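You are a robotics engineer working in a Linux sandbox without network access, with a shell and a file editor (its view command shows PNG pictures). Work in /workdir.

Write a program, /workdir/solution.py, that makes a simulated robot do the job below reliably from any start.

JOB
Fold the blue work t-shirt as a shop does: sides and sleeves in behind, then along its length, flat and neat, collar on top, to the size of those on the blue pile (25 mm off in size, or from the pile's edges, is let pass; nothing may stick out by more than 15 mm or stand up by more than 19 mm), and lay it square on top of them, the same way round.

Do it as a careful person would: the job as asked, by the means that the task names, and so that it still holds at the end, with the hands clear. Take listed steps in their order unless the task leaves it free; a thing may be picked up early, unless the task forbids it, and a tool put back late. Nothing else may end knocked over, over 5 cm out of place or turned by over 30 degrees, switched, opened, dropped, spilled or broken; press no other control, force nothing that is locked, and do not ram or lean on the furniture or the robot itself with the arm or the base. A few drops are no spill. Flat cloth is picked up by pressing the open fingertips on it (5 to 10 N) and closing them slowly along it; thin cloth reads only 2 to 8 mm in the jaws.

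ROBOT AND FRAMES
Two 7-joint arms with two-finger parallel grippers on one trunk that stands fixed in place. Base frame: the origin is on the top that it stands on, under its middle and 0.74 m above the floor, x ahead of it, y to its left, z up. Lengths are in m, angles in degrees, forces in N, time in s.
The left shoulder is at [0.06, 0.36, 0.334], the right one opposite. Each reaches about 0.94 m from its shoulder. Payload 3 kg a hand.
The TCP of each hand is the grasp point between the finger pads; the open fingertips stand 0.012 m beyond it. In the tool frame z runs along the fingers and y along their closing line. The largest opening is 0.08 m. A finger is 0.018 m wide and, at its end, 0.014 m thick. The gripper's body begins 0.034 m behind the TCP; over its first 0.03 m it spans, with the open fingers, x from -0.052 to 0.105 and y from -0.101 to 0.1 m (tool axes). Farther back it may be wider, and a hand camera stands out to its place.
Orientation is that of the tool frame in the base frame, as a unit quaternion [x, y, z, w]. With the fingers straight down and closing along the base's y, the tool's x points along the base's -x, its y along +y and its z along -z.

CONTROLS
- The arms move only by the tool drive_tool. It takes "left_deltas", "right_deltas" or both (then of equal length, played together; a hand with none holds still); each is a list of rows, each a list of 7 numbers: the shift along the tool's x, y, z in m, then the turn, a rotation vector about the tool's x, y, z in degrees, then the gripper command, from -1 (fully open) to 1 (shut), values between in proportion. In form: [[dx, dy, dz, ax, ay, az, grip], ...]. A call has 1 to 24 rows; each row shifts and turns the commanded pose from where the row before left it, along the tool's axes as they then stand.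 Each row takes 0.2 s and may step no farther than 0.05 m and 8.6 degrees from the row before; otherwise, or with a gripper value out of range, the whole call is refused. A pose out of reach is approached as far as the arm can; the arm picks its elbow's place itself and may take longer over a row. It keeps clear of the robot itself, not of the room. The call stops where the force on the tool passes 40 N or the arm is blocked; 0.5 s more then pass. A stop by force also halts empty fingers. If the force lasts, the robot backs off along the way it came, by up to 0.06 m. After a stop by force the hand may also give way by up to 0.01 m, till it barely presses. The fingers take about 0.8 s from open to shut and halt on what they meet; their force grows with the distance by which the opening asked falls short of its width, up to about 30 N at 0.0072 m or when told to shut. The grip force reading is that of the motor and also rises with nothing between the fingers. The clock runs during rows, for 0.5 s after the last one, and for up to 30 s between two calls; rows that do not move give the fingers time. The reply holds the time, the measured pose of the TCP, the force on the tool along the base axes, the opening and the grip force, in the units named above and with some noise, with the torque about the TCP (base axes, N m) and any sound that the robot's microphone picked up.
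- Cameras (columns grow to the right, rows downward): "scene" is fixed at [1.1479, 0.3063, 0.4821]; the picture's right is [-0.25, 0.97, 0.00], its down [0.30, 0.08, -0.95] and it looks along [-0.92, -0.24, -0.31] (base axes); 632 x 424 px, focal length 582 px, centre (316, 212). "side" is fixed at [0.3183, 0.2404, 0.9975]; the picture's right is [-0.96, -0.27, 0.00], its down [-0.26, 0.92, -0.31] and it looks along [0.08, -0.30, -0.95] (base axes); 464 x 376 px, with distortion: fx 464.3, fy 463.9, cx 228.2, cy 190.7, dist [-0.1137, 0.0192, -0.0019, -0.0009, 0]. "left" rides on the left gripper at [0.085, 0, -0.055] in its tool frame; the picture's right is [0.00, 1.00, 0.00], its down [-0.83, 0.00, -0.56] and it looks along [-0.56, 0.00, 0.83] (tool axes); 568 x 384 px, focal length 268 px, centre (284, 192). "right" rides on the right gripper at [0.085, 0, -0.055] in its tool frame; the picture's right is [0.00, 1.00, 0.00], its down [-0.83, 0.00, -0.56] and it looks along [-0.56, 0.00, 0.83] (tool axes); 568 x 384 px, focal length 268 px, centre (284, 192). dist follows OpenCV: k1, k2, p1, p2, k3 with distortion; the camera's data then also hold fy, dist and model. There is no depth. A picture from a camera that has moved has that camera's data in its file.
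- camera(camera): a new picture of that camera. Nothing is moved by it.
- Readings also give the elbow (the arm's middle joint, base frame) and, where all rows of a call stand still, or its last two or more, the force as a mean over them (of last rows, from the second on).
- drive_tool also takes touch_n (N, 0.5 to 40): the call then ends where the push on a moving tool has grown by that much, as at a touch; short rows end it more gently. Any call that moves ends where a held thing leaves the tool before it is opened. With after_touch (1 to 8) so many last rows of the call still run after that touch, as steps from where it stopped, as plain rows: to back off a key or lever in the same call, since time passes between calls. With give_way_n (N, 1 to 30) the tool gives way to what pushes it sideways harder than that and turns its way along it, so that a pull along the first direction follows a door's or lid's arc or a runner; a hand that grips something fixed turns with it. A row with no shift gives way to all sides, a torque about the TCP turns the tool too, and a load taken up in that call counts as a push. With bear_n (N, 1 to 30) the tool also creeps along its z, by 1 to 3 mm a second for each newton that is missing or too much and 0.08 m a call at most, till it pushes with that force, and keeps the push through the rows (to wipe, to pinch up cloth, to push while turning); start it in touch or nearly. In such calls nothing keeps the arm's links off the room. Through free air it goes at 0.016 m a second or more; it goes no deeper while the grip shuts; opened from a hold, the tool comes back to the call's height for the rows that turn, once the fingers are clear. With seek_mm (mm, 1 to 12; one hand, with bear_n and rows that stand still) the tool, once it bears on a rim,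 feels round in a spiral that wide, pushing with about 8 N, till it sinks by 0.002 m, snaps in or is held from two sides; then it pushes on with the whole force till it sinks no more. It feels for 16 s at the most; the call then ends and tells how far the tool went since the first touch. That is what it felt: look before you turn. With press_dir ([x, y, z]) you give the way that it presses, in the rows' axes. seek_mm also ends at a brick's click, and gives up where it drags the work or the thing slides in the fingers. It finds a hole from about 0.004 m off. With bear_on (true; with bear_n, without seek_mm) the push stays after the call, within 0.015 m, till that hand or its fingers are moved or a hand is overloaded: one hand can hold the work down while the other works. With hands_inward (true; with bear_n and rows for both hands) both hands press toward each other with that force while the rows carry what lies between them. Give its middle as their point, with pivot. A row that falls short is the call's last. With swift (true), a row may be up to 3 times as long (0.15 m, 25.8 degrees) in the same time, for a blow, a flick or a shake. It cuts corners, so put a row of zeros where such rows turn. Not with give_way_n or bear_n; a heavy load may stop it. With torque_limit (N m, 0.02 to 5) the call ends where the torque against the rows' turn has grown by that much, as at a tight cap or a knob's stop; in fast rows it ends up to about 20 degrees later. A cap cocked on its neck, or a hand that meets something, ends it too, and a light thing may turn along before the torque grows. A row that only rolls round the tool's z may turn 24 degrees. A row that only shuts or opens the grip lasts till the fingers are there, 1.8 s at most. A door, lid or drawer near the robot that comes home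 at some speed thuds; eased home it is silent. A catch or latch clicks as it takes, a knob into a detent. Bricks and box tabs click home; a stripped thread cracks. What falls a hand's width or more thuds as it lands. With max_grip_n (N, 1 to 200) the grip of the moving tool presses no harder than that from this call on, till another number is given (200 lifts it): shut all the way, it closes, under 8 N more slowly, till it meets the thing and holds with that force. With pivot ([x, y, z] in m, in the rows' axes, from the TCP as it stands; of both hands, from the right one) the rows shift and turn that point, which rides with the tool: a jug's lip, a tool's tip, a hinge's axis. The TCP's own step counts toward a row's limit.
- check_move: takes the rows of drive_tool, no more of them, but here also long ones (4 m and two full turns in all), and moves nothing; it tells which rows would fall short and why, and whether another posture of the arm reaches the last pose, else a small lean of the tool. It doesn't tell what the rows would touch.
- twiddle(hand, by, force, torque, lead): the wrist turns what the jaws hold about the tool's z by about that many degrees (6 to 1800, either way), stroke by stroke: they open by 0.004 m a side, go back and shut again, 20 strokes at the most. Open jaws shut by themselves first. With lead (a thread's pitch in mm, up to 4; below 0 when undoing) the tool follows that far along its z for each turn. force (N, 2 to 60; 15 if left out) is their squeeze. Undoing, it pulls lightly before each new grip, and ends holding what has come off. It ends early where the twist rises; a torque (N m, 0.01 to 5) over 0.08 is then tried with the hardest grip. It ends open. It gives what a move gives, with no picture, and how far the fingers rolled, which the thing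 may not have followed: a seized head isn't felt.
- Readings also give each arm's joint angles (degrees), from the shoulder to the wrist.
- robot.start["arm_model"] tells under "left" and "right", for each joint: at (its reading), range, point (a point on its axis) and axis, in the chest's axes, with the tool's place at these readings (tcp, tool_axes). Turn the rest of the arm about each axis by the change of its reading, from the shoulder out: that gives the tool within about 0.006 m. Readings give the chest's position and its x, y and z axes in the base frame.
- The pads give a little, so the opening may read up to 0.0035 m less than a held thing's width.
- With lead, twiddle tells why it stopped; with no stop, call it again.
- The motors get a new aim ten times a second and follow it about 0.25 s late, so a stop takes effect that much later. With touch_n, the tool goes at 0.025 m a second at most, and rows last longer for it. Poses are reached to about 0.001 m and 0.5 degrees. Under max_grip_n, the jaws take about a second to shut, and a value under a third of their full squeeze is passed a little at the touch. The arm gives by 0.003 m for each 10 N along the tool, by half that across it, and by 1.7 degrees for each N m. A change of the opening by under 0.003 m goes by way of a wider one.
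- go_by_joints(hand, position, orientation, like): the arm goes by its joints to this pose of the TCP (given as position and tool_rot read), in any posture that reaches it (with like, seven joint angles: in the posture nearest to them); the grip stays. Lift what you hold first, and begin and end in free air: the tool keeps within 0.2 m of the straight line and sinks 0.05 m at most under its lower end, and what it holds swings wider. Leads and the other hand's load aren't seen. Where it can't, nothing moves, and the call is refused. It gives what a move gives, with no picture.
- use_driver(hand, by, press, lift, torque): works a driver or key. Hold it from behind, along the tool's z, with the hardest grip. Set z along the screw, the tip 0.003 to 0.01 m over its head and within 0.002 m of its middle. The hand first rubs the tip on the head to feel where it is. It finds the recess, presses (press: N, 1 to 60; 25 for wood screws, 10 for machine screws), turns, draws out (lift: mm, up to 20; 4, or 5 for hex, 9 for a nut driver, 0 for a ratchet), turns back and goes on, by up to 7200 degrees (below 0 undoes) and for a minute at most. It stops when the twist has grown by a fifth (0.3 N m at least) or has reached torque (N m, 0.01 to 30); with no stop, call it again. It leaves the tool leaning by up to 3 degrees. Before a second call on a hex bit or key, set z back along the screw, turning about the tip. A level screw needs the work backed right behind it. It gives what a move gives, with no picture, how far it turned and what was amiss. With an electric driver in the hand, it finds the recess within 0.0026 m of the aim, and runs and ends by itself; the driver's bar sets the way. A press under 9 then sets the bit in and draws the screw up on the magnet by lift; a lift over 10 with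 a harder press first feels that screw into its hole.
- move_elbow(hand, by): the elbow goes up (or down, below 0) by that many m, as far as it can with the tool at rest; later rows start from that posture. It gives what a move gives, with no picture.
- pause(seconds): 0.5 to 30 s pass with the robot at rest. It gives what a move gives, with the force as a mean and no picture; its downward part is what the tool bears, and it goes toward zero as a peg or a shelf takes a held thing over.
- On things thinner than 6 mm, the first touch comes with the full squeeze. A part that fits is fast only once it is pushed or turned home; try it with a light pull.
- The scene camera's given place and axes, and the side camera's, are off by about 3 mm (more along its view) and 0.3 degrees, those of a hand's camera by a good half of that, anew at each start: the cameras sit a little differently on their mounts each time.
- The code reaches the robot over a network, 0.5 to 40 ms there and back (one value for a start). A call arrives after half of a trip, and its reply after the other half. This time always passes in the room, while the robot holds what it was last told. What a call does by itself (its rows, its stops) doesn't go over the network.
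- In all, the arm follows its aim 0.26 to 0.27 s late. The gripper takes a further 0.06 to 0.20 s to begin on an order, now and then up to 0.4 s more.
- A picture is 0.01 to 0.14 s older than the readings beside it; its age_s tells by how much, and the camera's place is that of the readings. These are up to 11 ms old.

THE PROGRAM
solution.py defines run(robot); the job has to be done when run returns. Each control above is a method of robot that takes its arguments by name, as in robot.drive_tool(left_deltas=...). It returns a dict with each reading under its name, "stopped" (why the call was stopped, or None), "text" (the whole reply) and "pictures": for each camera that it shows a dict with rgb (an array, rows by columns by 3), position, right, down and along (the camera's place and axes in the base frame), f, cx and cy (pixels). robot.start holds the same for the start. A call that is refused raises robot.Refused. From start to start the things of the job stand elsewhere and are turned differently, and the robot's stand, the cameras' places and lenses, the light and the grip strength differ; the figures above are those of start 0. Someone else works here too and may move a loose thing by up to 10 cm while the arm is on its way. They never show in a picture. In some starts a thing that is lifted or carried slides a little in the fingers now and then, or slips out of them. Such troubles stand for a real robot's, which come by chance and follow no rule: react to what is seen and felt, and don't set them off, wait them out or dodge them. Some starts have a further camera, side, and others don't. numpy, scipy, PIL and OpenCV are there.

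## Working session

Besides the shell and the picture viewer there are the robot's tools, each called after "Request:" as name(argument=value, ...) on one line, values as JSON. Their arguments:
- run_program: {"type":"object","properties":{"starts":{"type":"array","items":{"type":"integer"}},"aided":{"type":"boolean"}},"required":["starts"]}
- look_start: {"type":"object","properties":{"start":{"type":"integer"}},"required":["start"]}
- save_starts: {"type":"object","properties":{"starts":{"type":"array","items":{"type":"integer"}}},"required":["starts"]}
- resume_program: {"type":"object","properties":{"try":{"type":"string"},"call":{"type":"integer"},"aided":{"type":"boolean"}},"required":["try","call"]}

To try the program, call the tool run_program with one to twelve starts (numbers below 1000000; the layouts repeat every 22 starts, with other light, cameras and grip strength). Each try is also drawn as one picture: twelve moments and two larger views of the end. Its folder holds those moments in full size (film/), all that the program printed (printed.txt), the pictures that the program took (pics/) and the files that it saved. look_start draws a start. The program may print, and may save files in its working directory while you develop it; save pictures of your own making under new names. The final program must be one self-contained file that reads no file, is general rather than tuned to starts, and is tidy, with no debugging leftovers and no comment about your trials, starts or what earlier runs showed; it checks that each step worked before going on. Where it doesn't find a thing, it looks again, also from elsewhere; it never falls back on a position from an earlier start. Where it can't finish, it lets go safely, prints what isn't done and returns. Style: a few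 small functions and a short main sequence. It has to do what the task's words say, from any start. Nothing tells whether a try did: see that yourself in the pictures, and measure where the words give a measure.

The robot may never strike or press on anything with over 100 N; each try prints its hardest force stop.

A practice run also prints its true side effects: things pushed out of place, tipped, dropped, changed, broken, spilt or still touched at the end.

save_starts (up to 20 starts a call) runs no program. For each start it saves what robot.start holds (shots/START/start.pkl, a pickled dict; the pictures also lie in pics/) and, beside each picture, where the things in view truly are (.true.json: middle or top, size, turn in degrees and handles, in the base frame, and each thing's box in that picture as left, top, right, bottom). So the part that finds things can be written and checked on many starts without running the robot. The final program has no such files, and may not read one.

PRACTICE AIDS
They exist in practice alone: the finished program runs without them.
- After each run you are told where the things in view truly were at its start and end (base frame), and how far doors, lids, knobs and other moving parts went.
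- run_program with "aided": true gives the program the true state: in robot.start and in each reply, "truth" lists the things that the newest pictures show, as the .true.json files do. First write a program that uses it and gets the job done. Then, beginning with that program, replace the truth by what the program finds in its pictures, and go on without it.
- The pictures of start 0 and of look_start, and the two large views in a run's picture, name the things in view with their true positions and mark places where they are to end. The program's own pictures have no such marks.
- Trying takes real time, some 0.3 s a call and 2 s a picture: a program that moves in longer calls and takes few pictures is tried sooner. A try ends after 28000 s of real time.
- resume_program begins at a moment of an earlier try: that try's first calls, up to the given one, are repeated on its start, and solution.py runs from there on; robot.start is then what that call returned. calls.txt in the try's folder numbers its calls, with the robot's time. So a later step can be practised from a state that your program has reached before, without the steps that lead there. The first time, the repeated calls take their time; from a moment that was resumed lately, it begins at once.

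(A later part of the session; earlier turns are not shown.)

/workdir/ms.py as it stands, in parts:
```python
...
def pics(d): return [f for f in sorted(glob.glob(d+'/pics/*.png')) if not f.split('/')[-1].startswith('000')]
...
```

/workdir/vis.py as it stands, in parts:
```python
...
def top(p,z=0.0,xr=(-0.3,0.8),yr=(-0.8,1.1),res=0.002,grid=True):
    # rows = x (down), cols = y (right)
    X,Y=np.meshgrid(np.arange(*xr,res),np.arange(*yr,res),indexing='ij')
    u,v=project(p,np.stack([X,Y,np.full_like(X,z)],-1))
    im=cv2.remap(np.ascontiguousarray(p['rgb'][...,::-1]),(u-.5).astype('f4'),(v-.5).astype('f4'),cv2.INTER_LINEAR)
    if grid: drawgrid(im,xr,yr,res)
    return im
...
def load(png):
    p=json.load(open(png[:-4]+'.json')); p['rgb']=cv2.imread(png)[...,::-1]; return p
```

```bash
cd /workdir && diff exp29.py solution.py; cat judge.py; cat hemstat.py | head -60; cat flap.py | head -50; ls runs | wc -l
```

```text
1,7c1,532
< import sys; sys.path.insert(0,'/workdir')
< from wrap import *
< import fold
< from fold import HANDS,SIDE,WORK,pose,looking,SHUT
< def job(robot):
<     import pickle; robot.start=dict(robot.start); robot.start.setdefault('arm_model',pickle.load(open('/workdir/shots/0/start.pkl','rb'))['arm_model'])
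<     arms=fold.Arms(robot); reach={h:arms.place(h)[2] for h in HANDS}; log(arms.place('left'),arms.place('right'),robot.start['left_width'],robot.start['right_width'])
---
> """Folds the blue t-shirt as a shop does and lays it on the blue pile.
> 
> The shirt is hung from its shoulders, then from the line between one shoulder and the hem, and laid down with both
> sides underneath. The strip is lifted where the cross fold belongs and laid back over its own hem end. The pile
> stands beyond the right arm's reach, so it is slid up to the shirt, and back to its place with the shirt on top.
> """
> import re
> from collections import namedtuple
> from contextlib import suppress
> 
> import cv2
> import numpy as np
> from scipy import ndimage as ndi
> from scipy.spatial.transform import Rotation as Rot
> 
> HANDS = ('left', 'right')
> SIDE = {'left': 1, 'right': -1}
> BASE = {'left': np.array([0.06, 0.36]), 'right': np.array([0.06, -0.36])}
> DOWN = Rot.from_quat([0, 1, 0, 0])
> OPEN, SHUT = 0.08, 0.0
> CELL, CORNER, GRID = 0.002, np.array([-0.25, -0.7]), (500, 950)  # the map of the bench
> PILE_TOP = 0.039
> PUSH_HEIGHT = 0.0176  # the fingertips clear the bench and meet the lowest shirt of the pile
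> PILE_SKEW = 3  # the top shirt of the pile lies turned against the lowest, which the fingers square up
> WORK = np.array([0.36, -0.16])  # where both hands reach the whole strip
> REACH = 0.775  # from an arm's foot, with the fingers on the bench and the elbow still bent
> TOLERANCE = 0.025
> 
> Box = namedtuple('Box', 'centre heading length width mask')
> 
> 
> class Trouble(Exception):
>     """A step did not work."""
> 
> 
> def require(condition, otherwise):
>     if not condition:
>         raise Trouble(otherwise)
> 
> 
> # ---------------------------------------------------------------- poses and motion
> 
> def unit(heading):
>     return np.array([np.cos(np.radians(heading)), np.sin(np.radians(heading))])
> 
> 
> def axes(heading):
>     """Rows: along the heading, and to its left."""
>     return np.array([unit(heading), unit(heading + 90)])
> 
> 
> def bearing(v):
>     return np.degrees(np.arctan2(v[1], v[0]))
> 
> 
> def pose(xy, z, yaw, swing=(0, 0), gap=SHUT):
>     """Place, yaw (the camera is on the side opposite to it), swing of the fingertips toward x and y, jaw gap."""
>     return np.array([xy[0], xy[1], z, yaw, swing[0], swing[1], gap], float)
> 
> 
> def shifted(p, dx=0.0, dy=0.0, dz=0.0, gap=None):
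>     return np.r_[p[:3] + [dx, dy, dz], p[3:6], p[6] if gap is None else gap]
> 
> 
> def looking(xy, z, yaw=0, gap=OPEN):
>     """The pose in which the hand's camera looks straight down."""
>     return pose(xy, z, yaw, -34 * unit(yaw), gap)
> 
> 
> def rotation(p):
>     swing = np.stack([p[..., 5], -p[..., 4], 0 * p[..., 3]], -1)
>     yaw = p[..., 3:4] * [0, 0, 1]
>     return Rot.from_rotvec(swing, degrees=True) * Rot.from_rotvec(yaw, degrees=True) * DOWN
> 
> 
> def grip(gap):
>     return float(np.clip(1 - 2 * gap / OPEN, -1, 1))
> 
> 
> def sample(ways, step):
>     """Cuts the hands' ways (equally many poses each) into rows that start and end gently."""
>     count = len(next(iter(ways.values())))
> 
>     def at(way, t):
>         poses = np.stack([np.interp(t, range(count), column) for column in way.T], 1)
>         poses[:, 6] = way[np.ceil(t - 1e-9).astype(int), 6]
>         return poses
> 
>     fine = np.linspace(0, count - 1, 12 * count)
>     cost = np.full(len(fine) - 1, 1e-5)
>     for way in ways.values():
>         poses = at(way, fine)
>         turns = rotation(poses)
>         cost = np.maximum(cost, np.linalg.norm(np.diff(poses[:, :3], axis=0), axis=1) / step)
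>         cost = np.maximum(cost, np.degrees((turns[:-1].inv() * turns[1:]).magnitude()) / 8.2)
>     total = np.r_[0, np.cumsum(cost)]
>     shares = np.cumsum([0.6] + [1] * int(np.ceil(total[-1] - 1.45)) + [0.6, 0.25])
>     t = np.interp(shares / shares[-1] * total[-1], total, fine)
>     return {hand: at(way, t) for hand, way in ways.items()}
> 
> 
> def posture(model, chest, hand, p, shoulder=None):
>     """Joint angles for a pose, with the upper arm untwisted or else with this angle of the first joint."""
>     azimuth = bearing(p[:2] - BASE[hand])
>     first = -SIDE[hand] * azimuth if shoulder is None else shoulder
>     angles = np.array([first, 0, -SIDE[hand] * azimuth - first, 130, 0, 50, SIDE[hand] * (p[3] - azimuth)])
>     free = np.arange(7) != (2 if shoulder is None else 0)
>     for _ in range(30):
>         turn, shift, joints = Rot.identity(), chest, []
>         for point, axis, angle in zip(model['point'], model['axis'], np.radians(angles - model['at'])):
>             joints.append((turn.apply(point) + shift, turn.apply(axis)))
>             turn = turn * Rot.from_rotvec(angle * np.array(axis))
>             shift = joints[-1][0] - turn.apply(point)
>         tcp, tool = turn.apply(model['tcp']) + shift, turn * Rot.from_matrix(np.transpose(model['tool_axes']))
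>         jacobian = np.array([np.r_[np.cross(axis, tcp - point), axis] for point, axis in joints]).T * free
>         error = np.r_[p[:3] - tcp, (rotation(p) * tool.inv()).as_rotvec()]
>         change = np.degrees(jacobian.T @ np.linalg.solve(jacobian @ jacobian.T + 1e-4 * np.eye(6), error))
>         angles += change * 15 / max(15, abs(change).max())
>         if abs(change).max() < 0.2:
>             break
>     return np.clip(angles, *np.transpose(model['range']))
> 
> 
> class Arms:
>     """Moves the hands through poses given in the base frame."""
> 
>     def __init__(self, robot):
>         self.robot, self.state = robot, robot.start
>         self.aim = {h: pose(self.place(h), self.place(h)[2], 0, gap=OPEN) for h in HANDS}
> 
>     def place(self, hand):
>         return np.array(self.state[hand + '_position'])
> 
>     def now(self, hand):
>         return np.r_[self.place(hand), self.aim[hand][3:]]
> 
>     def by(self, hands, dx=0.0, dy=0.0, dz=0.0, gap=None):
>         return {h: shifted(self.now(h), dx, dy, dz, gap) for h in hands}
> 
>     def rows(self, hand, poses):
>         """Rows start from the commanded pose, which is the last aim unless the hand was held off it."""
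>         place, turn, aim = self.place(hand), Rot.from_quat(self.state[hand + '_tool_rot']), self.aim[hand]
>         if np.linalg.norm(place - aim[:3]) < 0.003 and (turn.inv() * rotation(aim)).magnitude() < 0.02:
>             place, turn = aim[:3], rotation(aim)
>         turns = Rot.from_quat(np.vstack([turn.as_quat(), rotation(poses).as_quat()]))
>         shifts = turns[:-1].inv().apply(np.diff(np.vstack([place, poses[:, :3]]), axis=0))
>         angles = (turns[:-1].inv() * turns[1:]).as_rotvec(degrees=True)
>         for part, most in ((shifts, 0.0499), (angles, 8.59)):
>             part *= most / np.maximum(most, np.linalg.norm(part, axis=1, keepdims=True))
>         return np.c_[shifts, angles, [grip(g) for g in poses[:, 6]]].tolist()
> 
>     def follow(self, paths, **options):
>         """Drives up to the end or to the first row that is stopped or falls short; gives the poses left over."""
>         count = len(next(iter(paths.values())))
>         for part in np.array_split(np.arange(count), -(-count // 24)):
>             rows = {h + '_deltas': self.rows(h, path[part]) for h, path in paths.items()}
>             self.state = self.robot.drive_tool(**rows, **options)
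>             early = re.search(r'(?:stopped in|out of reach[^\n]*?) row (\d+)', self.state['text'])
>             last = part[int(early.group(1)) - 1 if early else -1]
>             self.aim.update({h: path[last] for h, path in paths.items()})
>             if early or self.state['stopped']:
>                 break
>         return {h: path[last + 1:] for h, path in paths.items() if last + 1 < count}
> 
>     def go(self, *stages, step=0.047, snags=0, **options):
>         """Each stage gives a pose for every hand that moves; it goes on after so many stops by force."""
>         ways = {h: np.array([stage[h] for stage in stages]) for h in stages[0]}
>         for _ in range(10):
>             paths = sample({h: np.vstack([self.now(h), way]) for h, way in ways.items()}, step)
>             ways = self.follow(paths, **options)
>             stopped = self.state['stopped'] or ''
>             if 'as much as was asked' in stopped:
>                 return
>             snags -= bool(stopped)
>             require(not stopped or ('force' in stopped and snags >= 0), stopped)
>             if not ways:
>                 return
>         raise Trouble('a pose is out of reach')
> 
>     def one(self, hand, *poses, **options):
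>         self.go(*({hand: p} for p in poses), **options)
> 
>     def swing_to(self, hand, p, shoulder=None):
>         """Goes by the joints into a posture in which the elbow stays clear of the wall, or else straight."""
>         like = posture(self.robot.start['arm_model'][hand], np.array(self.state['chest position']), hand, p, shoulder)
>         try:
>             self.state = self.robot.go_by_joints(hand=hand, position=p[:3].tolist(),
>                                                  orientation=rotation(p).as_quat().tolist(), like=like.tolist())
>             self.aim[hand] = shifted(p, gap=self.aim[hand][6])
>         except self.robot.Refused:
>             self.one(hand, p)
> 
>     def jaws(self, hands, gaps, **options):
>         rows = [[0, 0, 0, 0, 0, 0, grip(g)] for g in gaps]
>         self.state = self.robot.drive_tool(**{h + '_deltas': rows for h in hands}, **options)
>         self.aim.update({h: shifted(self.aim[h], gap=gaps[-1]) for h in hands})
> 
>     def pinch(self, hands, z):
>         """Presses the open fingertips on the cloth and closes them along it; gives the thinnest reading."""
>         self.go({h: shifted(self.now(h), dz=z - self.place(h)[2]) for h in hands}, step=0.015)
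>         self.jaws(hands, [self.aim[hands[0]][6]] * 3 + [SHUT], bear_n=6)
>         return min(self.state[h + '_width'] for h in hands)
> 
>     def look(self, hand):
>         return self.robot.camera(camera=hand)['pictures'][hand]
> 
>     def park(self, hand):
>         self.swing_to(hand, pose([0.52, 0.44 * SIDE[hand]], 0.25, -30 * SIDE[hand], gap=OPEN))
> 
>     def withdraw(self):
>         """Sets down whatever is held, opens the hands and takes them aside."""
>         shut = [h for h in HANDS if self.aim[h][6] == SHUT]
>         if shut:
>             self.go({h: shifted(self.now(h), dz=min(0, 0.08 - self.place(h)[2])) for h in shut})
>             self.jaws(shut, [0.05])
>         self.go({h: shifted(self.now(h), dz=max(0, 0.16 - self.place(h)[2])) for h in HANDS})
>         for hand in sorted(HANDS, key=lambda h: -self.place(h)[0]):
>             self.park(hand)
> 
> 
> # ---------------------------------------------------------------- seeing
> 
> def cells(points):
>     return np.moveaxis((np.asarray(points) - CORNER) / CELL, -1, 0)
> 
> 
> def onto_bench(picture, image, z):
>     """Map of the bench from an image of the picture's size, taken to lie in the plane at height z."""
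>     frame = np.array([picture[k] for k in ('right', 'down', 'along')])
>     to_camera = np.c_[CELL * frame[:, 1], CELL * frame[:, 0], frame @ (np.r_[CORNER, z] - picture['position'])]
>     lens = np.array([[picture['f'], 0, picture['cx'] - 0.5], [0, picture['f'], picture['cy'] - 0.5], [0, 0, 1]])
>     return cv2.warpPerspective(image, lens @ to_camera, GRID[::-1], flags=cv2.INTER_LINEAR | cv2.WARP_INVERSE_MAP)
> 
> 
> def blue_at(picture, z):
>     rgb = cv2.GaussianBlur(picture['rgb'].astype('f4'), (0, 0), 0.7)
>     return onto_bench(picture, (rgb[..., 2] - rgb[..., 0]) / (rgb[..., 2] + rgb[..., 0] + 12), z) > 0.13
> 
> 
> def middle(mask):
>     return np.argwhere(mask).mean(0) * CELL + CORNER
> 
> 
> def patches(picture, around, *heights):
>     """Shirt-sized blue patches, the nearest first; they fill all these heights, which cuts off side faces."""
>     masks = [ndi.binary_fill_holes(ndi.binary_closing(blue_at(picture, z))) for z in heights]
>     labels, _ = ndi.label(ndi.binary_opening(np.all(masks, axis=0), iterations=2))
>     found = [labels == k for k, size in enumerate(np.bincount(labels.ravel())) if k and size * CELL ** 2 > 0.03]
>     return sorted(found, key=lambda mask: np.linalg.norm(middle(mask) - around))
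> 
> 
> def search(arms, hand, views, around, heights, accept, otherwise):
>     """Looks from one view after the other for a patch that accept makes something of."""
>     for view in views:
>         if np.abs(arms.now(hand) - view)[:6].max() > 0.01:
>             arms.swing_to(hand, view)
>         for mask in patches(arms.look(hand), around, *heights):
>             found = accept(mask)
>             if found is not None:
>                 return found
>     raise Trouble(otherwise)
> 
> 
> def confirm(arms, hand, mask, z, radius):
>     """Looks once more just before a touch, since a thing may be moved while the arm is on its way."""
>     picture = arms.look(hand)
>     clear = np.zeros(picture['rgb'].shape[:2], 'f4')
>     clear[:int(0.62 * len(clear))] = 1
>     near = np.linalg.norm(np.indices(GRID).T - cells(arms.place(hand)[:2]), axis=-1).T * CELL < radius
>     watched = near & (onto_bench(picture, clear, z) > 0.9) & ~ndi.binary_erosion(mask, iterations=14)
>     changed = watched & (blue_at(picture, z) != mask)
>     require(not ndi.binary_erosion(changed, iterations=5).any(), 'things do not lie where they were seen')
> 
> 
> def outline(mask):
>     points = max(cv2.findContours(mask.astype('u1'), cv2.RETR_EXTERNAL, cv2.CHAIN_APPROX_NONE)[0], key=len)
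>     return ndi.gaussian_filter1d(points[:, 0, ::-1] * CELL + CORNER, 1, axis=0, mode='wrap')
> 
> 
> def edge(mask, point, direction, reach=0.06):
>     """The first cloth point on a line through the point, coming along the direction."""
>     line = point + np.arange(-reach, reach, 0.0005)[:, None] * direction
>     inside = ndi.map_coordinates(mask.astype('f4'), cells(line), order=1) > 0.5
>     require(inside.any(), 'the cloth has no edge where it should')
>     return line[inside.argmax()]
> 
> 
> def box(mask, heading=None):
>     """Rectangle from the collar tips to the far end; without a heading to go by, the emptier end is the collar."""
>     points = outline(mask)
>     chords = (np.roll(points, 12, axis=0) - points) @ [1, 1j]
>     options = np.angle((chords ** 4).sum(), deg=True) / 4 + np.array([-90, 0, 90, 180])
>     if heading is None:
>         heading = max(options, key=lambda a: middle(mask) @ unit(a) - (points @ unit(a)).min())
>     heading += min((options - heading + 180) % 360 - 180, key=abs)
>     along, across = (points @ axes(heading).T).T
>     ends = np.array([np.percentile(along, [0.3, 98]), np.percentile(across, [5, 95])])
< truncated lines 307-531 >
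...(0.028, 0.06), (0.04, OPEN), (0.052, OPEN)):
>         arms.one('left', *(pose(hem - inset * unit(100), z, -80, gap=gap) for z in (0.09, 0.035)))
>         if arms.pinch(['left'], 0.0165) > 0.0037:
>             return
>         arms.jaws(['left'], [OPEN])
>     raise Trouble('the hem is not in the fingers')
> 
> 
> def fold_sides(arms, width):
>     """Lifts the shirt by the line from shoulder to hem and lays it down with both sides underneath."""
>     reach = {'left': width - 0.027, 'right': width - 0.012}  # the cloth spreads again once it is let go
8a534
> 
10,15c536,549
<         return {h: pose([near[h] + x + ahead * reach[h], y + SIDE[h] * half], z + up * reach[h], yaw[h], (-lean, 0)) for h in HANDS}
<     half=(arms.place('left')[1]-arms.place('right')[1])/2; arms.aim=line(half,0,0,46,up=1)
<     def snap(): arms.look('left'); robot.camera(camera='scene')
<     def low(l,r,*a): return {'left':line(half,0,0,l,*a)['left'],'right':line(half,0,0,r,*a)['right']}
<     arms.go(low(55,22,0.42,0.58),low(55,12,0.62,0.31),low(38,7,0.78,0.21),low(15,2,0.95,0.11), line(half, -0.005, 0.022, 0, 1), step=0.035); arms.look('left')
<     def off(dz, gap): return {**arms.by(['left'], 0.02, 0, dz, gap), **arms.by(['right'], 0, -0.02, dz, gap)}
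---
>         return {h: pose([near[h] + x + ahead * reach[h], y + SIDE[h] * half], z + up * reach[h], yaw[h], (-lean, 0))
>                 for h in HANDS}
> 
>     left, right = arms.place('left'), arms.place('right')
>     half = min(0.28, np.linalg.norm(left - right) / 2)
>     arms.go(line(half, 0.29, 0.22, 0, y=(left[1] + right[1]) / 2), line(0.28, 0.28, 0.54, 5))
>     arms.go(line(0.35, 0.28, 0.54, 5), step=0.005, touch_n=2.2)
>     half = (arms.place('left')[1] - arms.place('right')[1]) / 2
>     arms.go(line(half, 0.15, 0.15, 25, up=1), line(half, 0, 0, 46, up=1), step=0.04)
>     arms.go(line(half, 0, 0, 22, 0.46, 0.58), line(half, -0.005, 0.022, 0, 1), step=0.035)
> 
>     def off(dz, gap):
>         return {**arms.by(['left'], 0.02, 0, dz, gap), **arms.by(['right'], 0, -0.02, dz, gap)}
> 
18,19c552,678
<     fold.fold_length(arms,0.376,0.286); fold.see_folded(arms,(0.3,0.45),0.286,'x')
< def run(robot): guarded(job,Logged(robot))
---
> 
> 
> def pair(spots, z, shift=(0, 0), gap=SHUT):
>     """Both hands across the shirt; they lean where the inner one reaches past the other arm."""
>     inner, outer = sorted(HANDS, key=lambda h: spots[h][0])
>     past = np.clip((SIDE[outer] * (spots[inner][1] + shift[1]) - 0.08) / 0.22, 0, 1)
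>     swing = {inner: (-8 * past, SIDE[outer] * past * max(8, 100 * z)), outer: (-10 - 10 * past, 0)}
>     return {h: pose(spots[h] + shift, z, -180 * SIDE[h], swing[h], gap) for h in HANDS}
> 
> 
> def let_go(arms):
>     """Opens both hands away from the cross fold, so that the pinched cloth falls flat."""
>     arms.go(arms.by(HANDS, dy=0.018, gap=0.036), step=0.008)
>     arms.go(arms.by(HANDS, dy=0.012, dz=0.02), arms.by(HANDS, dy=0.012, dz=0.06), step=0.025)
> 
> 
> def fold_length(arms, length, width):
>     """Lifts the strip where the fold belongs and lays it back with the hem end underneath."""
>     strip = see_folded(arms, (1.5 * length, 1.94 * length), width, 'the sides are not folded in')
>     along, across = axes(strip.heading)
>     spots = {h: side - SIDE[h] * 0.025 * across for h, side in zip(HANDS, sides(strip, length))}
>     arms.swing_to('left', pair(spots, 0.15)['left'])
>     arms.go(*(pair(spots, z, gap=0.06) for z in (0.15, 0.09, 0.04)))
>     require(arms.pinch(HANDS, 0.02) > 0.003, 'the strip is not in the fingers')
>     y = (spots['left'][1] + spots['right'][1]) / 2
>     back, end = max(-0.21, -0.33 - y), -0.045 - y
>     arms.go(pair(spots, 0.23, back * along), step=0.04)
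>     arms.go(pair(spots, 0.23, (end - 0.18) * along), pair(spots, 0.035, end * along), step=0.035)
>     let_go(arms)
>     arms.go({'left': pose([0.27, 0], 0.2, -180, gap=OPEN), 'right': pose([0.6, -0.22], 0.17, 180, gap=OPEN)},
>             {'left': pose([0.36, 0.02], 0.25, -150, gap=OPEN), 'right': pose([0.62, -0.5], 0.18, 180, gap=OPEN)})
> 
> 
> def see_packet(arms, pile):
>     return see_folded(arms, (pile.length - 0.05, pile.length + 0.06), pile.width, 'the shirt is not folded to size')
> 
> 
> def pat_down(arms, spots):
>     """Pats the shirt on the pile flat where the fingers have gathered it."""
>     for dx in (0, 0.03, -0.028):
>         above, on = (pair(spots, PILE_TOP + dz, (dx, 0.015)) for dz in (0.068, 0.025))
>         arms.go(above)
>         arms.go(on, step=0.015)
>         arms.jaws(HANDS, [SHUT] * 3, bear_n=5)
>         arms.go(above, step=0.025)
>     arms.go(pair(spots, 0.135, (0, 0.015)))
> 
> 
> def lay_on_pile(arms, pile):
>     """Takes the cross fold by its corners and draws the shirt onto the pile that lies ahead of it."""
>     packet = see_packet(arms, pile)
>     along, across = axes(packet.heading)
>     spots = {h: edge(packet.mask, side + 0.05 * along + SIDE[h] * 0.03 * across, -along) - 0.025 * along
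>              for h, side in zip(HANDS[::-1], sides(packet, packet.length - 0.05))}
>     goals = {}
>     for hand in HANDS:
>         gathered = 0.02 - 0.004 * SIDE[hand] + (packet.length - pile.length) / 4
>         offset = axes(packet.heading) @ (spots[hand] - packet.centre) - [gathered, 0]
>         goals[hand] = pile.box.centre + offset @ axes(pile.box.heading)
> 
>     def at(share, z, gap=SHUT):
>         return pair({h: spots[h] + share * (goals[h] - spots[h]) for h in HANDS}, z, gap=gap)
> 
>     arms.swing_to('left', shifted(at(0, 0.15)['left'], 0.1, 0.08))
>     arms.swing_to('right', at(0, 0.15)['right'])
>     arms.go(at(0, 0.15, OPEN), at(0, 0.05, OPEN))
>     require(arms.pinch(HANDS, 0.025) > 0.004, 'the fold is not in the fingers')
>     arms.go(at(0.02, 0.07), at(0.15, 0.16), at(0.78, 0.16), at(1, PILE_TOP + 0.033), step=0.03)
>     let_go(arms)
>     pat_down(arms, goals)
>     arms.go({'left': pose([0.6, 0.45], 0.2, -180, gap=OPEN), 'right': pose([0.28, 0.2], 0.2, 180, gap=OPEN)},
>             {'left': pose([0.6, 0.55], 0.25, -150, gap=OPEN), 'right': looking([0.28, 0.14], 0.4, 180)})
>     arms.park('right')
> 
> 
> def check_stack(arms, pile):
>     """All cloth that is seen from both of two places must lie within the pile's edges."""
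>     cloth = np.ones(GRID, bool)
>     for y in (0.15, 0.25):
>         arms.swing_to('left', looking([0.55, y], 0.42))
>         cloth &= sum(patches(arms.look('left'), WORK, PILE_TOP + 0.013)) > 0
>     require(cloth.any(), 'the shirt is not seen on the pile')
>     reach = abs((np.argwhere(cloth) * CELL + CORNER - pile.box.centre) @ axes(pile.box.heading).T).max(0)
>     require((reach - [pile.length / 2, pile.width / 2] < TOLERANCE).all(), 'the shirt is not square on the pile')
> 
> 
> # ---------------------------------------------------------------- the job
> 
> def retry(arms, step, *args):
>     """Runs a step that begins by looking, up to three times."""
>     for tries_left in (2, 1, 0):
>         try:
>             return step(*args)
>         except Trouble:
>             if not tries_left:
>                 raise
>             arms.withdraw()
> 
> 
> def fold_and_stack(arms, pile):
>     retry(arms, spread, arms)
>     take_hem(arms)
>     fold_sides(arms, pile.width)
>     retry(arms, fold_length, arms, pile.length, pile.width)
>     packet = see_packet(arms, pile)
>     retry(arms, pile.fetch, packet.centre + [0, (packet.length + pile.length) / 2 + 0.04])
>     retry(arms, lay_on_pile, arms, pile)
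>     check_stack(arms, pile)
> 
> 
> def attempt(arms, otherwise, step, *args):
>     """Gives what the step gives; where it fails, lets go and says what is not done."""
>     try:
>         return step(*args)
>     except (Trouble, arms.robot.Refused) as why:
>         print(f'{otherwise}: {why}')
>         with suppress(Trouble, arms.robot.Refused):
>             arms.withdraw()
> 
> 
> def run(robot):
>     arms = Arms(robot)
>     pile = attempt(arms, 'The shirt is not folded', Pile, arms)
>     if pile:
>         attempt(arms, 'The shirt is not neatly on the pile', fold_and_stack, arms, pile)
>         if pile.home:
>             attempt(arms, 'The pile is not put back', retry, arms, pile.put_back)
"""judge.py RUN [starts]: stack against the top slab, from the program's own pictures -> pics/s1.png (top views), s2.png (heights), s3.png (end), s4.png (packets)"""
import sys,re,json,cv2,numpy as np,vis,ms,hm,fold
from scipy import ndimage as ndi
from see import blueness
run=sys.argv[1]; only=[int(a) for a in sys.argv[2].split(',')] if len(sys.argv)>2 else None
T=[];Hs=[];E=[];K=[];S=[]
def put(im,t,y=16,c=(0,0,255)): cv2.putText(im,t,(30,y+14),0,.5,c,1)
for d in ms.tries(run,only):
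    s=d.split('start')[1]; P=[f for f in ms.pics(d) if 'scene' not in f]; pos=[np.array(json.load(open(f[:-4]+'.json'))['position']) for f in P]
    k=[i for i in range(len(P)-1) if np.linalg.norm(pos[i+1]-pos[i]-[0,0.1,0])<0.006 and abs(pos[i][1]-0.15)<0.01]
    if not k: print(s,'NO CHECK PICTURES',open(d+'/printed.txt').read()); continue
    k=k[0]; R,Lf,pk,pl=vis.load(P[k]),vis.load(P[k+1]),vis.load(P[k-1]),vis.load(P[k-2])
    slab=fold.box(fold.patches(pl,[0.37,0.2],0.01,0.029)[0],90); A=fold.axes(slab.heading); c=slab.centre
    rect=c+np.array([[-.186,-.143],[.186,-.143],[.186,.143],[-.186,.143]])@A
    xr,yr,res=(c[0]-0.19,c[0]+0.19),(c[1]-0.24,c[1]+0.24),0.00105
    H,Tx=hm.height(R,vis.load(P[k+1]),xr,yr,res,np.arange(0.0,0.11,0.002))
    m=ndi.binary_fill_holes(blueness(Tx[...,::-1])>0.13); e=ndi.binary_erosion(m,iterations=10)
    def draw(im):
        cv2.polylines(im,[np.round((rect[:,::-1]-[yr[0],xr[0]])/res).astype('i4')],True,(0,255,255),1); return im
    im=vis.top(Lf,0.052,xr,yr,res); im=draw((255*(im/255.)**0.65).astype('u1'))
    masks=[fold.patches(p,c,0.052)[0] for p in (R,Lf)]; q=(fold.outline(masks[0]&masks[1])-c)@A.T
    ext=np.array([-q[:,0].min()+0.004-.186,q[:,0].max()-.186,q[:,1].max()-.143,-q[:,1].min()-.143])*1e3
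    put(im,f'{s} tips {ext[0]:+.0f} fold {ext[1]:+.0f} sides {ext[2]:+.0f} {ext[3]:+.0f}'); T.append(im)
    h=cv2.applyColorMap(np.clip((H-0.039)/0.06*255,0,255).astype('u1'),cv2.COLORMAP_TURBO); h[~m]=255
    med,top=np.median(H[e])*1e3,np.percentile(H[e],99.7)*1e3; put(h,f'{s} med {med:.0f} max {top:.0f}',0,(0,0,0)); Hs.append(draw(h))
    pm=fold.patches(pk,fold.WORK,0.012)[0]; b=fold.box(pm,90); q=(fold.outline(pm)-b.centre)@fold.axes(b.heading).T; out=max(abs(q[:,1]).max()-b.width/2,q[:,0].max()-b.length/2)
    im=vis.top(pk,0.015,(0.18,0.56),(-0.45,0.03),res); im=(255*(im/255.)**0.65).astype('u1'); put(im,f'{s} {b.length*1e3:.0f} x {b.width*1e3:.0f} out {out*1e3:.0f}'); K.append(im)
    i=[i for i,f in enumerate(P) if 'right' in f and i<k][-1]+2; im=vis.top(vis.load(P[i]),0.008,(0.12,0.6),(-0.54,0.28),0.0018); im=(255*(im/255.)**0.65).astype('u1'); put(im,s); S.append(im)
    F=vis.load(P[-1]); f=fold.box(fold.patches(F,[0.27,0.63],0.01,0.029)[0]); im=vis.top(F,0.052,(f.centre[0]-0.23,f.centre[0]+0.23),(f.centre[1]-0.23,f.centre[1]+0.23),res); im=(255*(im/255.)**0.65).astype('u1')
    g=fold.box(fold.patches(vis.load(P[0]),[0.27,0.63],0.01,0.029)[0]); put(im,f'{s} pile off {np.linalg.norm(f.centre-g.centre)*1e3:.0f} mm {f.heading-g.heading:+.1f} deg'); E.append(im)
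    print(s,f'packet {b.length*1e3:.0f}x{b.width*1e3:.0f} out {out*1e3:.0f} | beyond slab tips/fold/sides',np.round(ext).astype(int),f'size {372+ext[0]+ext[1]:.0f}x{286+ext[2]+ext[3]:.0f} | top med {med:.0f} max {top:.0f} | pile off {np.linalg.norm(f.centre-g.centre)*1e3:.0f} mm {f.heading-g.heading:+.1f}')
for n,ims in enumerate((T,Hs,E,K,S),1):
    h,w=min(i.shape[0] for i in ims),min(i.shape[1] for i in ims); ims=[i[:h,:w] for i in ims]
    while len(ims)%4: ims.append(0*ims[0])
    cv2.imwrite(f'pics/s{n}.png',np.vstack([np.hstack(ims[i:i+4]) for i in range(0,len(ims),4)]))
"""hemstat.py RUN... : hem geometry before the pinch, and the far hem corner of the strip"""
import sys,re,glob,cv2,numpy as np,vis,ms,fold
ims=[]
for run in sys.argv[1:]:
    for d in sorted(glob.glob(f'runs/{run}_start*'),key=lambda d:int(d.split('start')[1])):
        L=open(d+'/log.txt').read(); s=int(d.split('start')[1]); P=ms.pics(d)
        a=re.findall(r'pic (\d+) left take_hem',L); b=re.findall(r'pic (\d+) left fold_length',L)
        if not b: continue
        m=fold.patches(vis.load(P[int(a[-1])]),fold.WORK,0.004)[0]; rim=fold.outline(m); near,far=(rim[np.argmax(rim@fold.unit(x))] for x in (140,55))
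        p=re.findall(r'take_hem:\d+  l\[([-\d.]+),([-\d.]+),[-\d.]+\] F\S* w([\d.]+)',L)[-1]; p=np.array(p,float)
        u=fold.unit(fold.bearing(far-near)); t=f'{run} {s} L{np.linalg.norm(far-near)*1e3:.0f} f{(far-p[:2])@u*1e3:.0f} w{p[2]}'
        A=vis.top(vis.load(P[int(a[-1])]),0.004,[0.32,0.58],[-0.05,0.16],0.0014,False); cv2.circle(A,(int((p[1]+0.05)/0.0014),int((p[0]-0.32)/0.0014)),4,(0,0,255),-1)
        B=vis.top(vis.load(P[int(b[0])]),0.008,[0.32,0.58],[0.02,0.23],0.0014,False); im=np.hstack([A,B]); im=(255*(im/255.)**0.7).astype('u1'); im[:18]=255; im[:,:2]=0
        cv2.putText(im,t,(4,14),0,.5,(0,0,0),1); ims.append(im)
while len(ims)%6: ims.append(0*ims[0])
cv2.imwrite('pics/s.png',np.vstack([np.hstack(ims[i:i+6]) for i in range(0,len(ims),6)]))
import glob,json,re,numpy as np,vis,ms,fold,cv2
out=[]
for run in range(29,38):
  for d in ms.tries(run):
    P=ms.pics(d); P=[f for f in P if 'left' in f]
    for i,f in enumerate(P[:9]):
        p=vis.load(f)
        if abs(p['position'][1]+0.09)>0.02 or p['position'][2]<0.35: continue
        m=fold.patches(p,fold.WORK,0.01)
        if not m: continue
        b=fold.box(m[0],90)
        if b.length<0.55 or b.length>0.75: continue
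        q=(fold.outline(m[0])-b.centre)@fold.axes(b.heading).T; o=q[(q[:,1]<-0.08)]
        ref=o[(o[:,0]>0.0)&(o[:,0]<0.18)]; c=np.polyfit(ref[:,0],ref[:,1],1); e=o[o[:,0]>0.18]
        h=[g for g in P[:i] if abs(vis.load(g)['position'][1]-0.12)<0.02 and vis.load(g)['position'][2]>0.35]
        if h: out.append((round(-(e[:,1]-np.polyval(c,e[:,0])).min()*1e3),d,h[-1],f))
        break
out.sort(reverse=True); print(len(out),[(a,b[5:]) for a,b,_,_ in out[:12]])
ims=[]
for a,d,h,f in out[:6]+out[40:46]+out[-6:]:
    p=vis.load(h); m=fold.patches(p,fold.WORK,0.004)[0]; hem=fold.find_hem(m); rim=fold.outline(m); near,far=(rim[np.argmax(rim@fold.unit(x))] for x in (140,55))
    A=vis.top(p,0.004,[0.3,0.58],[-0.1,0.18],0.0009,False)
    if hem is not None: s=hem-0.028*fold.unit(100); cv2.circle(A,(int((s[1]+0.1)/0.0009),int((s[0]-0.3)/0.0009)),4,(0,0,255),-1)
    B=vis.top(vis.load(f),0.008,[0.3,0.58],[-0.04,0.23],0.0009,False); im=np.hstack([A,B]); im=(255*(im/255.)**0.7).astype('u1'); im[:18]=255; im[:,:2]=0
    cv2.putText(im,f'{d[5:]} out {a} span {np.linalg.norm(far-near)*1e3:.0f}',(4,14),0,.5,(0,0,0),1); ims.append(im)
cv2.imwrite('pics/s.png',np.vstack([np.hstack(ims[i:i+3]) for i in range(0,len(ims),3)]))
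321
```

```bash
cd /workdir && cat runs/037_start585086/calls.txt | cut -c1-150 | sed -n 25,60p; ls runs/037_start585086/pics | head -40; cat wrap.py; cat vis.py | head -50; cat ms.py | head -30
```

```text
25 48.2 s drive_tool
26 49.4 s drive_tool
27 52.7 s drive_tool
28 56.1 s drive_tool
29 58.2 s drive_tool
30 61.1 s drive_tool
31 64.1 s drive_tool
32 65.6 s drive_tool
33 70.0 s drive_tool
34 70.0 s camera
35 74.6 s go_by_joints
36 77.6 s drive_tool
37 78.7 s drive_tool
38 81.7 s drive_tool
39 84.0 s drive_tool
40 87.2 s drive_tool
41 88.6 s drive_tool
42 90.1 s drive_tool
43 93.3 s drive_tool
44 97.4 s go_by_joints
45 97.5 s camera
46 100.3 s go_by_joints
47 100.4 s camera
48 103.1 s go_by_joints
49 103.1 s camera
50 104.9 s drive_tool
51 108.9 s drive_tool
52 112.8 s drive_tool
53 116.8 s drive_tool
54 118.3 s drive_tool
55 120.8 s go_by_joints
56 120.8 s camera
57 123.5 s go_by_joints
58 125.3 s drive_tool
59 129.2 s drive_tool
60 133.2 s drive_tool
000_left.json
000_left.png
000_right.json
000_right.png
000_scene.json
000_scene.png
000_side.json
000_side.png
002_left.json
002_left.png
006_right.json
006_right.png
014_right.json
014_right.png
018_left.json
018_left.png
019_right.json
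019_right.png
031_left.json
031_left.png
045_left.json
045_left.png
060_left.json
060_left.png
062_left.json
062_left.png
065_left.json
065_left.png
074_left.json
074_left.png
085_left.json
085_left.png
097_left.json
097_left.png
099_left.json
099_left.png
128_left.json
128_left.png
130_left.json
130_left.png
"""logging stand-in around the robot, for experiments"""
import sys,time,traceback,inspect,numpy as np,builtins
sys.path.insert(0,'/workdir')
import fold
np.set_printoptions(precision=3,suppress=True,linewidth=200)
def log(*a):
    with open('log.txt','a') as f: builtins.print(*a,file=f)
def startid(robot):
    ids=eval(open('/workdir/ids.txt').read()); p=robot.start['left_position'][:2]
    return min(ids,key=lambda k:np.hypot(ids[k][0]-p[0],ids[k][1]-p[1]))
SKIP=('search','see_work','see_folded','see','retry','accept')
def frames():
    return [f for f in inspect.stack(0) if f.filename.endswith('fold.py') and not isinstance(f.frame.f_locals.get('self'),fold.Arms) and not f.function.startswith('<') and f.function not in SKIP]
def stage():
    S=frames(); return f'{S[0].function}:{S[0].lineno}' if S else ''
class Logged:
    def __init__(s,robot,film=()):
        s.robot=robot; s.start=robot.start; s.Refused=robot.Refused; s.n=0; s.k=0; s.t0=time.time(); s.film=film; s.hook=None
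    def call(s,name,**kw):
        s.n+=1
        if s.hook: kw=s.hook(name,kw) or kw
        try: r=getattr(s.robot,name)(**kw)
        except s.Refused as e: log(f'[{s.n}] {stage()} {name} REFUSED {str(e)[:200]}'); raise
        if name=='camera':
            T=r.get('truth'); T=(T['things'] if isinstance(T,dict) else T) or []
            log(f"  pic {s.k} {kw['camera']} {stage()}",*[('top',t['top_z']) if 'blue' in t['name'] else (t['centre'],t['yaw']) for t in T if kw['camera']!='scene' or 'blue' in t['name']]); s.k+=1; return r
        s.last=r; H=[h for h in fold.HANDS if h+'_deltas' in kw or kw.get('hand')==h]
        log(f"[{s.n} {time.time()-s.t0:.0f}s {r['time_s']:.1f}] {stage()} {'J' if name=='go_by_joints' else ''}",*[f"{h[0]}{np.round(r[h+'_position'],3).tolist()} F{np.round(r[h+'_contact_force']).astype(int).tolist() if np.linalg.norm(r[h+'_contact_force'])>2.5 else ''} w{r[h+'_width']*1e3:.1f} q{np.round(r[h+'_joint angles']).astype(int).tolist()}".replace(', ',',') for h in H])
        for l in r['text'].split('\n'):
            if l and not l.startswith(('hardest' if not r['stopped'] else 'zz','time_s','left_','right_','chest','stops so far')) and 'joints allow' not in l and 'as much as was asked' not in l: log('    !',l[:160])
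        if name=='drive_tool' and stage().split(':')[0] in s.film: s.call('camera',camera='scene')
        return r
    def __getattr__(s,name): return lambda **kw:s.call(name,**kw)
def traced(name,keep):
    f=getattr(fold,name)
    def g(*a,**k):
        r=f(*a,**k); log('   ',name,*([np.round(np.array(x,float),3) for x in r[keep]] if r is not None else [None])); return r
    setattr(fold,name,g)
traced('box',slice(0,4)); traced('find_collar',slice(1,3))
_pw=fold.Pile.way
def _way(self,s,c,h): log('    GOAL',s,np.round(c,3),round(h,1)); return _pw(self,s,c,h)
fold.Pile.way=_way
_init=fold.Trouble.__init__
def _trouble(self,*a): log('    TROUBLE',stage(),*a); _init(self,*a)
fold.Trouble.__init__=_trouble
def lenient(name):
    f=getattr(fold,name)
    def g(*a):
        try: return f(*a)
        except fold.Trouble: pass
    setattr(fold,name,g)
def stereo(where):
    look=fold.Arms.look
    def two(self,hand):
        p=look(self,hand); names=[f.function for f in frames()]
        if '/'.join(names[:2]) in where:
            self.one(hand,fold.shifted(self.now(hand),dy=0.1 if hand=='left' else -0.1)); look(self,hand)
        return p
    fold.Arms.look=two
def guarded(f,*a):
    try: return f(*a)
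    except Exception as e: log('EXC',repr(e)[:200],[f'{f.name}:{f.lineno}' for f in traceback.extract_tb(e.__traceback__)])
def last_look(robot):
    arms=fold.Arms(robot); arms.state=robot.last; p=arms.place('left'); arms.aim['left']=fold.looking(p,p[2],0)
    arms.one('left',fold.looking(p[:2]+[0,0.04],0.42,0)); arms.look('left'); arms.one('left',fold.looking(p[:2]-[0,0.06],0.42,0)); arms.look('left')
import numpy as np,cv2,json,pickle
def project(p,P):
    d=P-np.array(p['position'])
    z=d@np.array(p['along']); x=d@np.array(p['right'])/z; y=d@np.array(p['down'])/z
    ok=z>0.02
    if 'dist' in p and p['dist'] is not None:
        k1,k2,p1,p2,k3=p['dist']; r2=x*x+y*y; ok&=r2<1.5
        g=1+k1*r2+k2*r2**2+k3*r2**3
        x,y=x*g+2*p1*x*y+p2*(r2+2*x*x),y*g+p1*(r2+2*y*y)+2*p2*x*y
    u=p['cx']+p['f']*x; v=p['cy']+p.get('fy',p['f'])*y
    return np.where(ok,u,-10),np.where(ok,v,-10)
def top(p,z=0.0,xr=(-0.3,0.8),yr=(-0.8,1.1),res=0.002,grid=True):
    # rows = x (down), cols = y (right)
    X,Y=np.meshgrid(np.arange(*xr,res),np.arange(*yr,res),indexing='ij')
    u,v=project(p,np.stack([X,Y,np.full_like(X,z)],-1))
    im=cv2.remap(np.ascontiguousarray(p['rgb'][...,::-1]),(u-.5).astype('f4'),(v-.5).astype('f4'),cv2.INTER_LINEAR)
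    if grid: drawgrid(im,xr,yr,res)
    return im
def drawgrid(im,xr,yr,res):
    for x in np.arange(np.ceil(xr[0]*10-1e-6),xr[1]*10):
        r=int(round((x/10-xr[0])/res)); 
        cv2.putText(im,f'{x/10:.1f}',(0,r),0,.4,(0,0,255),1)
        for y in np.arange(np.ceil(yr[0]*10-1e-6),yr[1]*10):
            c=int(round((y/10-yr[0])/res)); cv2.drawMarker(im,(c,r),(0,0,255),cv2.MARKER_CROSS,5)
    for y in np.arange(np.ceil(yr[0]*10-1e-6),yr[1]*10):
        c=int(round((y/10-yr[0])/res)); cv2.putText(im,f'{y/10:.1f}',(c-12,10),0,.4,(0,0,255),1)
def load(png):
    p=json.load(open(png[:-4]+'.json')); p['rgb']=cv2.imread(png)[...,::-1]; return p
"""ms.py RUN spec [cols] [w]: spec = comma list of indices into each try's pictures (start pictures left out); rows = tries"""
import sys,glob,re,cv2,numpy as np
def tries(run,only=None):
    ds=sorted(glob.glob(f'runs/{int(run):03d}_*'),key=lambda d:int(re.findall(r'\d+',d)[1]))
    return [d for d in ds if only is None or int(re.findall(r'\d+',d)[1]) in only]
def pics(d): return [f for f in sorted(glob.glob(d+'/pics/*.png')) if not f.split('/')[-1].startswith('000')]
def tile(items,cols,w,out='pics/s.png',h=None):
    h=h or int(w*0.675); ims=[]
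    for name,im in items:
        c=np.zeros((h,w,3),np.uint8)
        if im is not None:
            k=min(w/im.shape[1],h/im.shape[0]); im=cv2.resize(im,None,fx=k,fy=k,interpolation=cv2.INTER_AREA if k<1 else cv2.INTER_LINEAR)[:h,:w]
            im=(255*(im/255.)**0.75).astype('u1'); c[:im.shape[0],:im.shape[1]]=im
        cv2.putText(c,name,(3,14),0,.5,(0,0,255),1); ims.append(c)
    while len(ims)%cols: ims.append(np.zeros((h,w,3),np.uint8))
    cv2.imwrite(out,np.vstack([np.hstack(ims[i:i+cols]) for i in range(0,len(ims),cols)]))
if __name__=='__main__':
    run,_,only=sys.argv[1].partition(':'); only=[int(x) for x in only.split(',')] if only else None
    items=[]
    for d in tries(run,only):
        P=pics(d); n=d.split('start')[-1]
        if sys.argv[2]=='all': items+=[(f'{n} #{i} '+f.split('/')[-1][4:-4],cv2.imread(f)) for i,f in enumerate(P)]; continue
        for i in sys.argv[2].split(','):
            if re.fullmatch(r'-?\d+',i): i=int(i); f=P[i] if -len(P)<=i<len(P) else None
            else: f=(glob.glob(f'{d}/{i}.png')+glob.glob(f'{d}/*/{i}.png')+[None])[0]
            items.append((f'{n} #{i}',cv2.imread(f) if f else None))
    tile(items,int(sys.argv[3]) if len(sys.argv)>3 else 4,int(sys.argv[4]) if len(sys.argv)>4 else 400)
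```

```bash
cd /workdir && python flap.py
```

```text
108 [(34, '037_start585086'), (26, '032_start873705'), (16, '032_start444329'), (11, '033_start644167'), (11, '029_start21'), (10, '034_start613638'), (10, '032_start132097'), (8, '037_start673765'), (8, '034_start764808'), (8, '030_start547371'), (8, '030_start302756'), (8, '030_start135387')]
```

```bash
cd /workdir && cat > e.py <<'EOF'
import vis,cv2,numpy as np,ms,fold,json
ims=[]
for d in ['runs/037_start585086','runs/032_start873705','runs/032_start444329']:
    P=[f for f in ms.pics(d) if 'left' in f]
    row=[]
    for f in P:
        p=vis.load(f)
        if abs(p['position'][1]+0.09)>0.02 or p['position'][2]<0.35: continue
        im=vis.top(p,0.008,(0.15,0.6),(-0.5,0.25),0.0012); im=(255*(im/255.)**0.65).astype('u1'); cv2.putText(im,f[5:],(30,30),0,.5,(0,0,255),1); row.append(im)
    ims.append(np.hstack(row[:2]))
cv2.imwrite('pics/s.png',np.vstack(ims))
EOF
python e.py; ls runs/032_start873705 runs/032_start444329; grep -n camera runs/032_start873705/calls.txt | head -12;  grep -n camera runs/032_start444329/calls.txt | head -12
```

```text
runs/032_start444329:
calls.txt
film
film.png
log.txt
pics
printed.txt
solution.py

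runs/032_start873705:
calls.txt
film
film.png
log.txt
pics
printed.txt
solution.py
2:2 2.3 s camera
5:5 6.3 s camera
11:11 17.8 s camera
14:14 24.2 s camera
15:15 24.3 s camera
24:24 45.9 s camera
34:34 69.9 s camera
36:36 71.4 s camera
47:47 101.6 s camera
49:49 103.0 s camera
51:51 105.4 s camera
53:53 108.2 s camera
2:2 2.3 s camera
5:5 6.2 s camera
11:11 16.4 s camera
14:14 22.9 s camera
15:15 23.0 s camera
24:24 44.7 s camera
34:34 71.7 s camera
36:36 73.0 s camera
47:47 103.1 s camera
49:49 104.4 s camera
51:51 106.9 s camera
53:53 109.6 s camera
```

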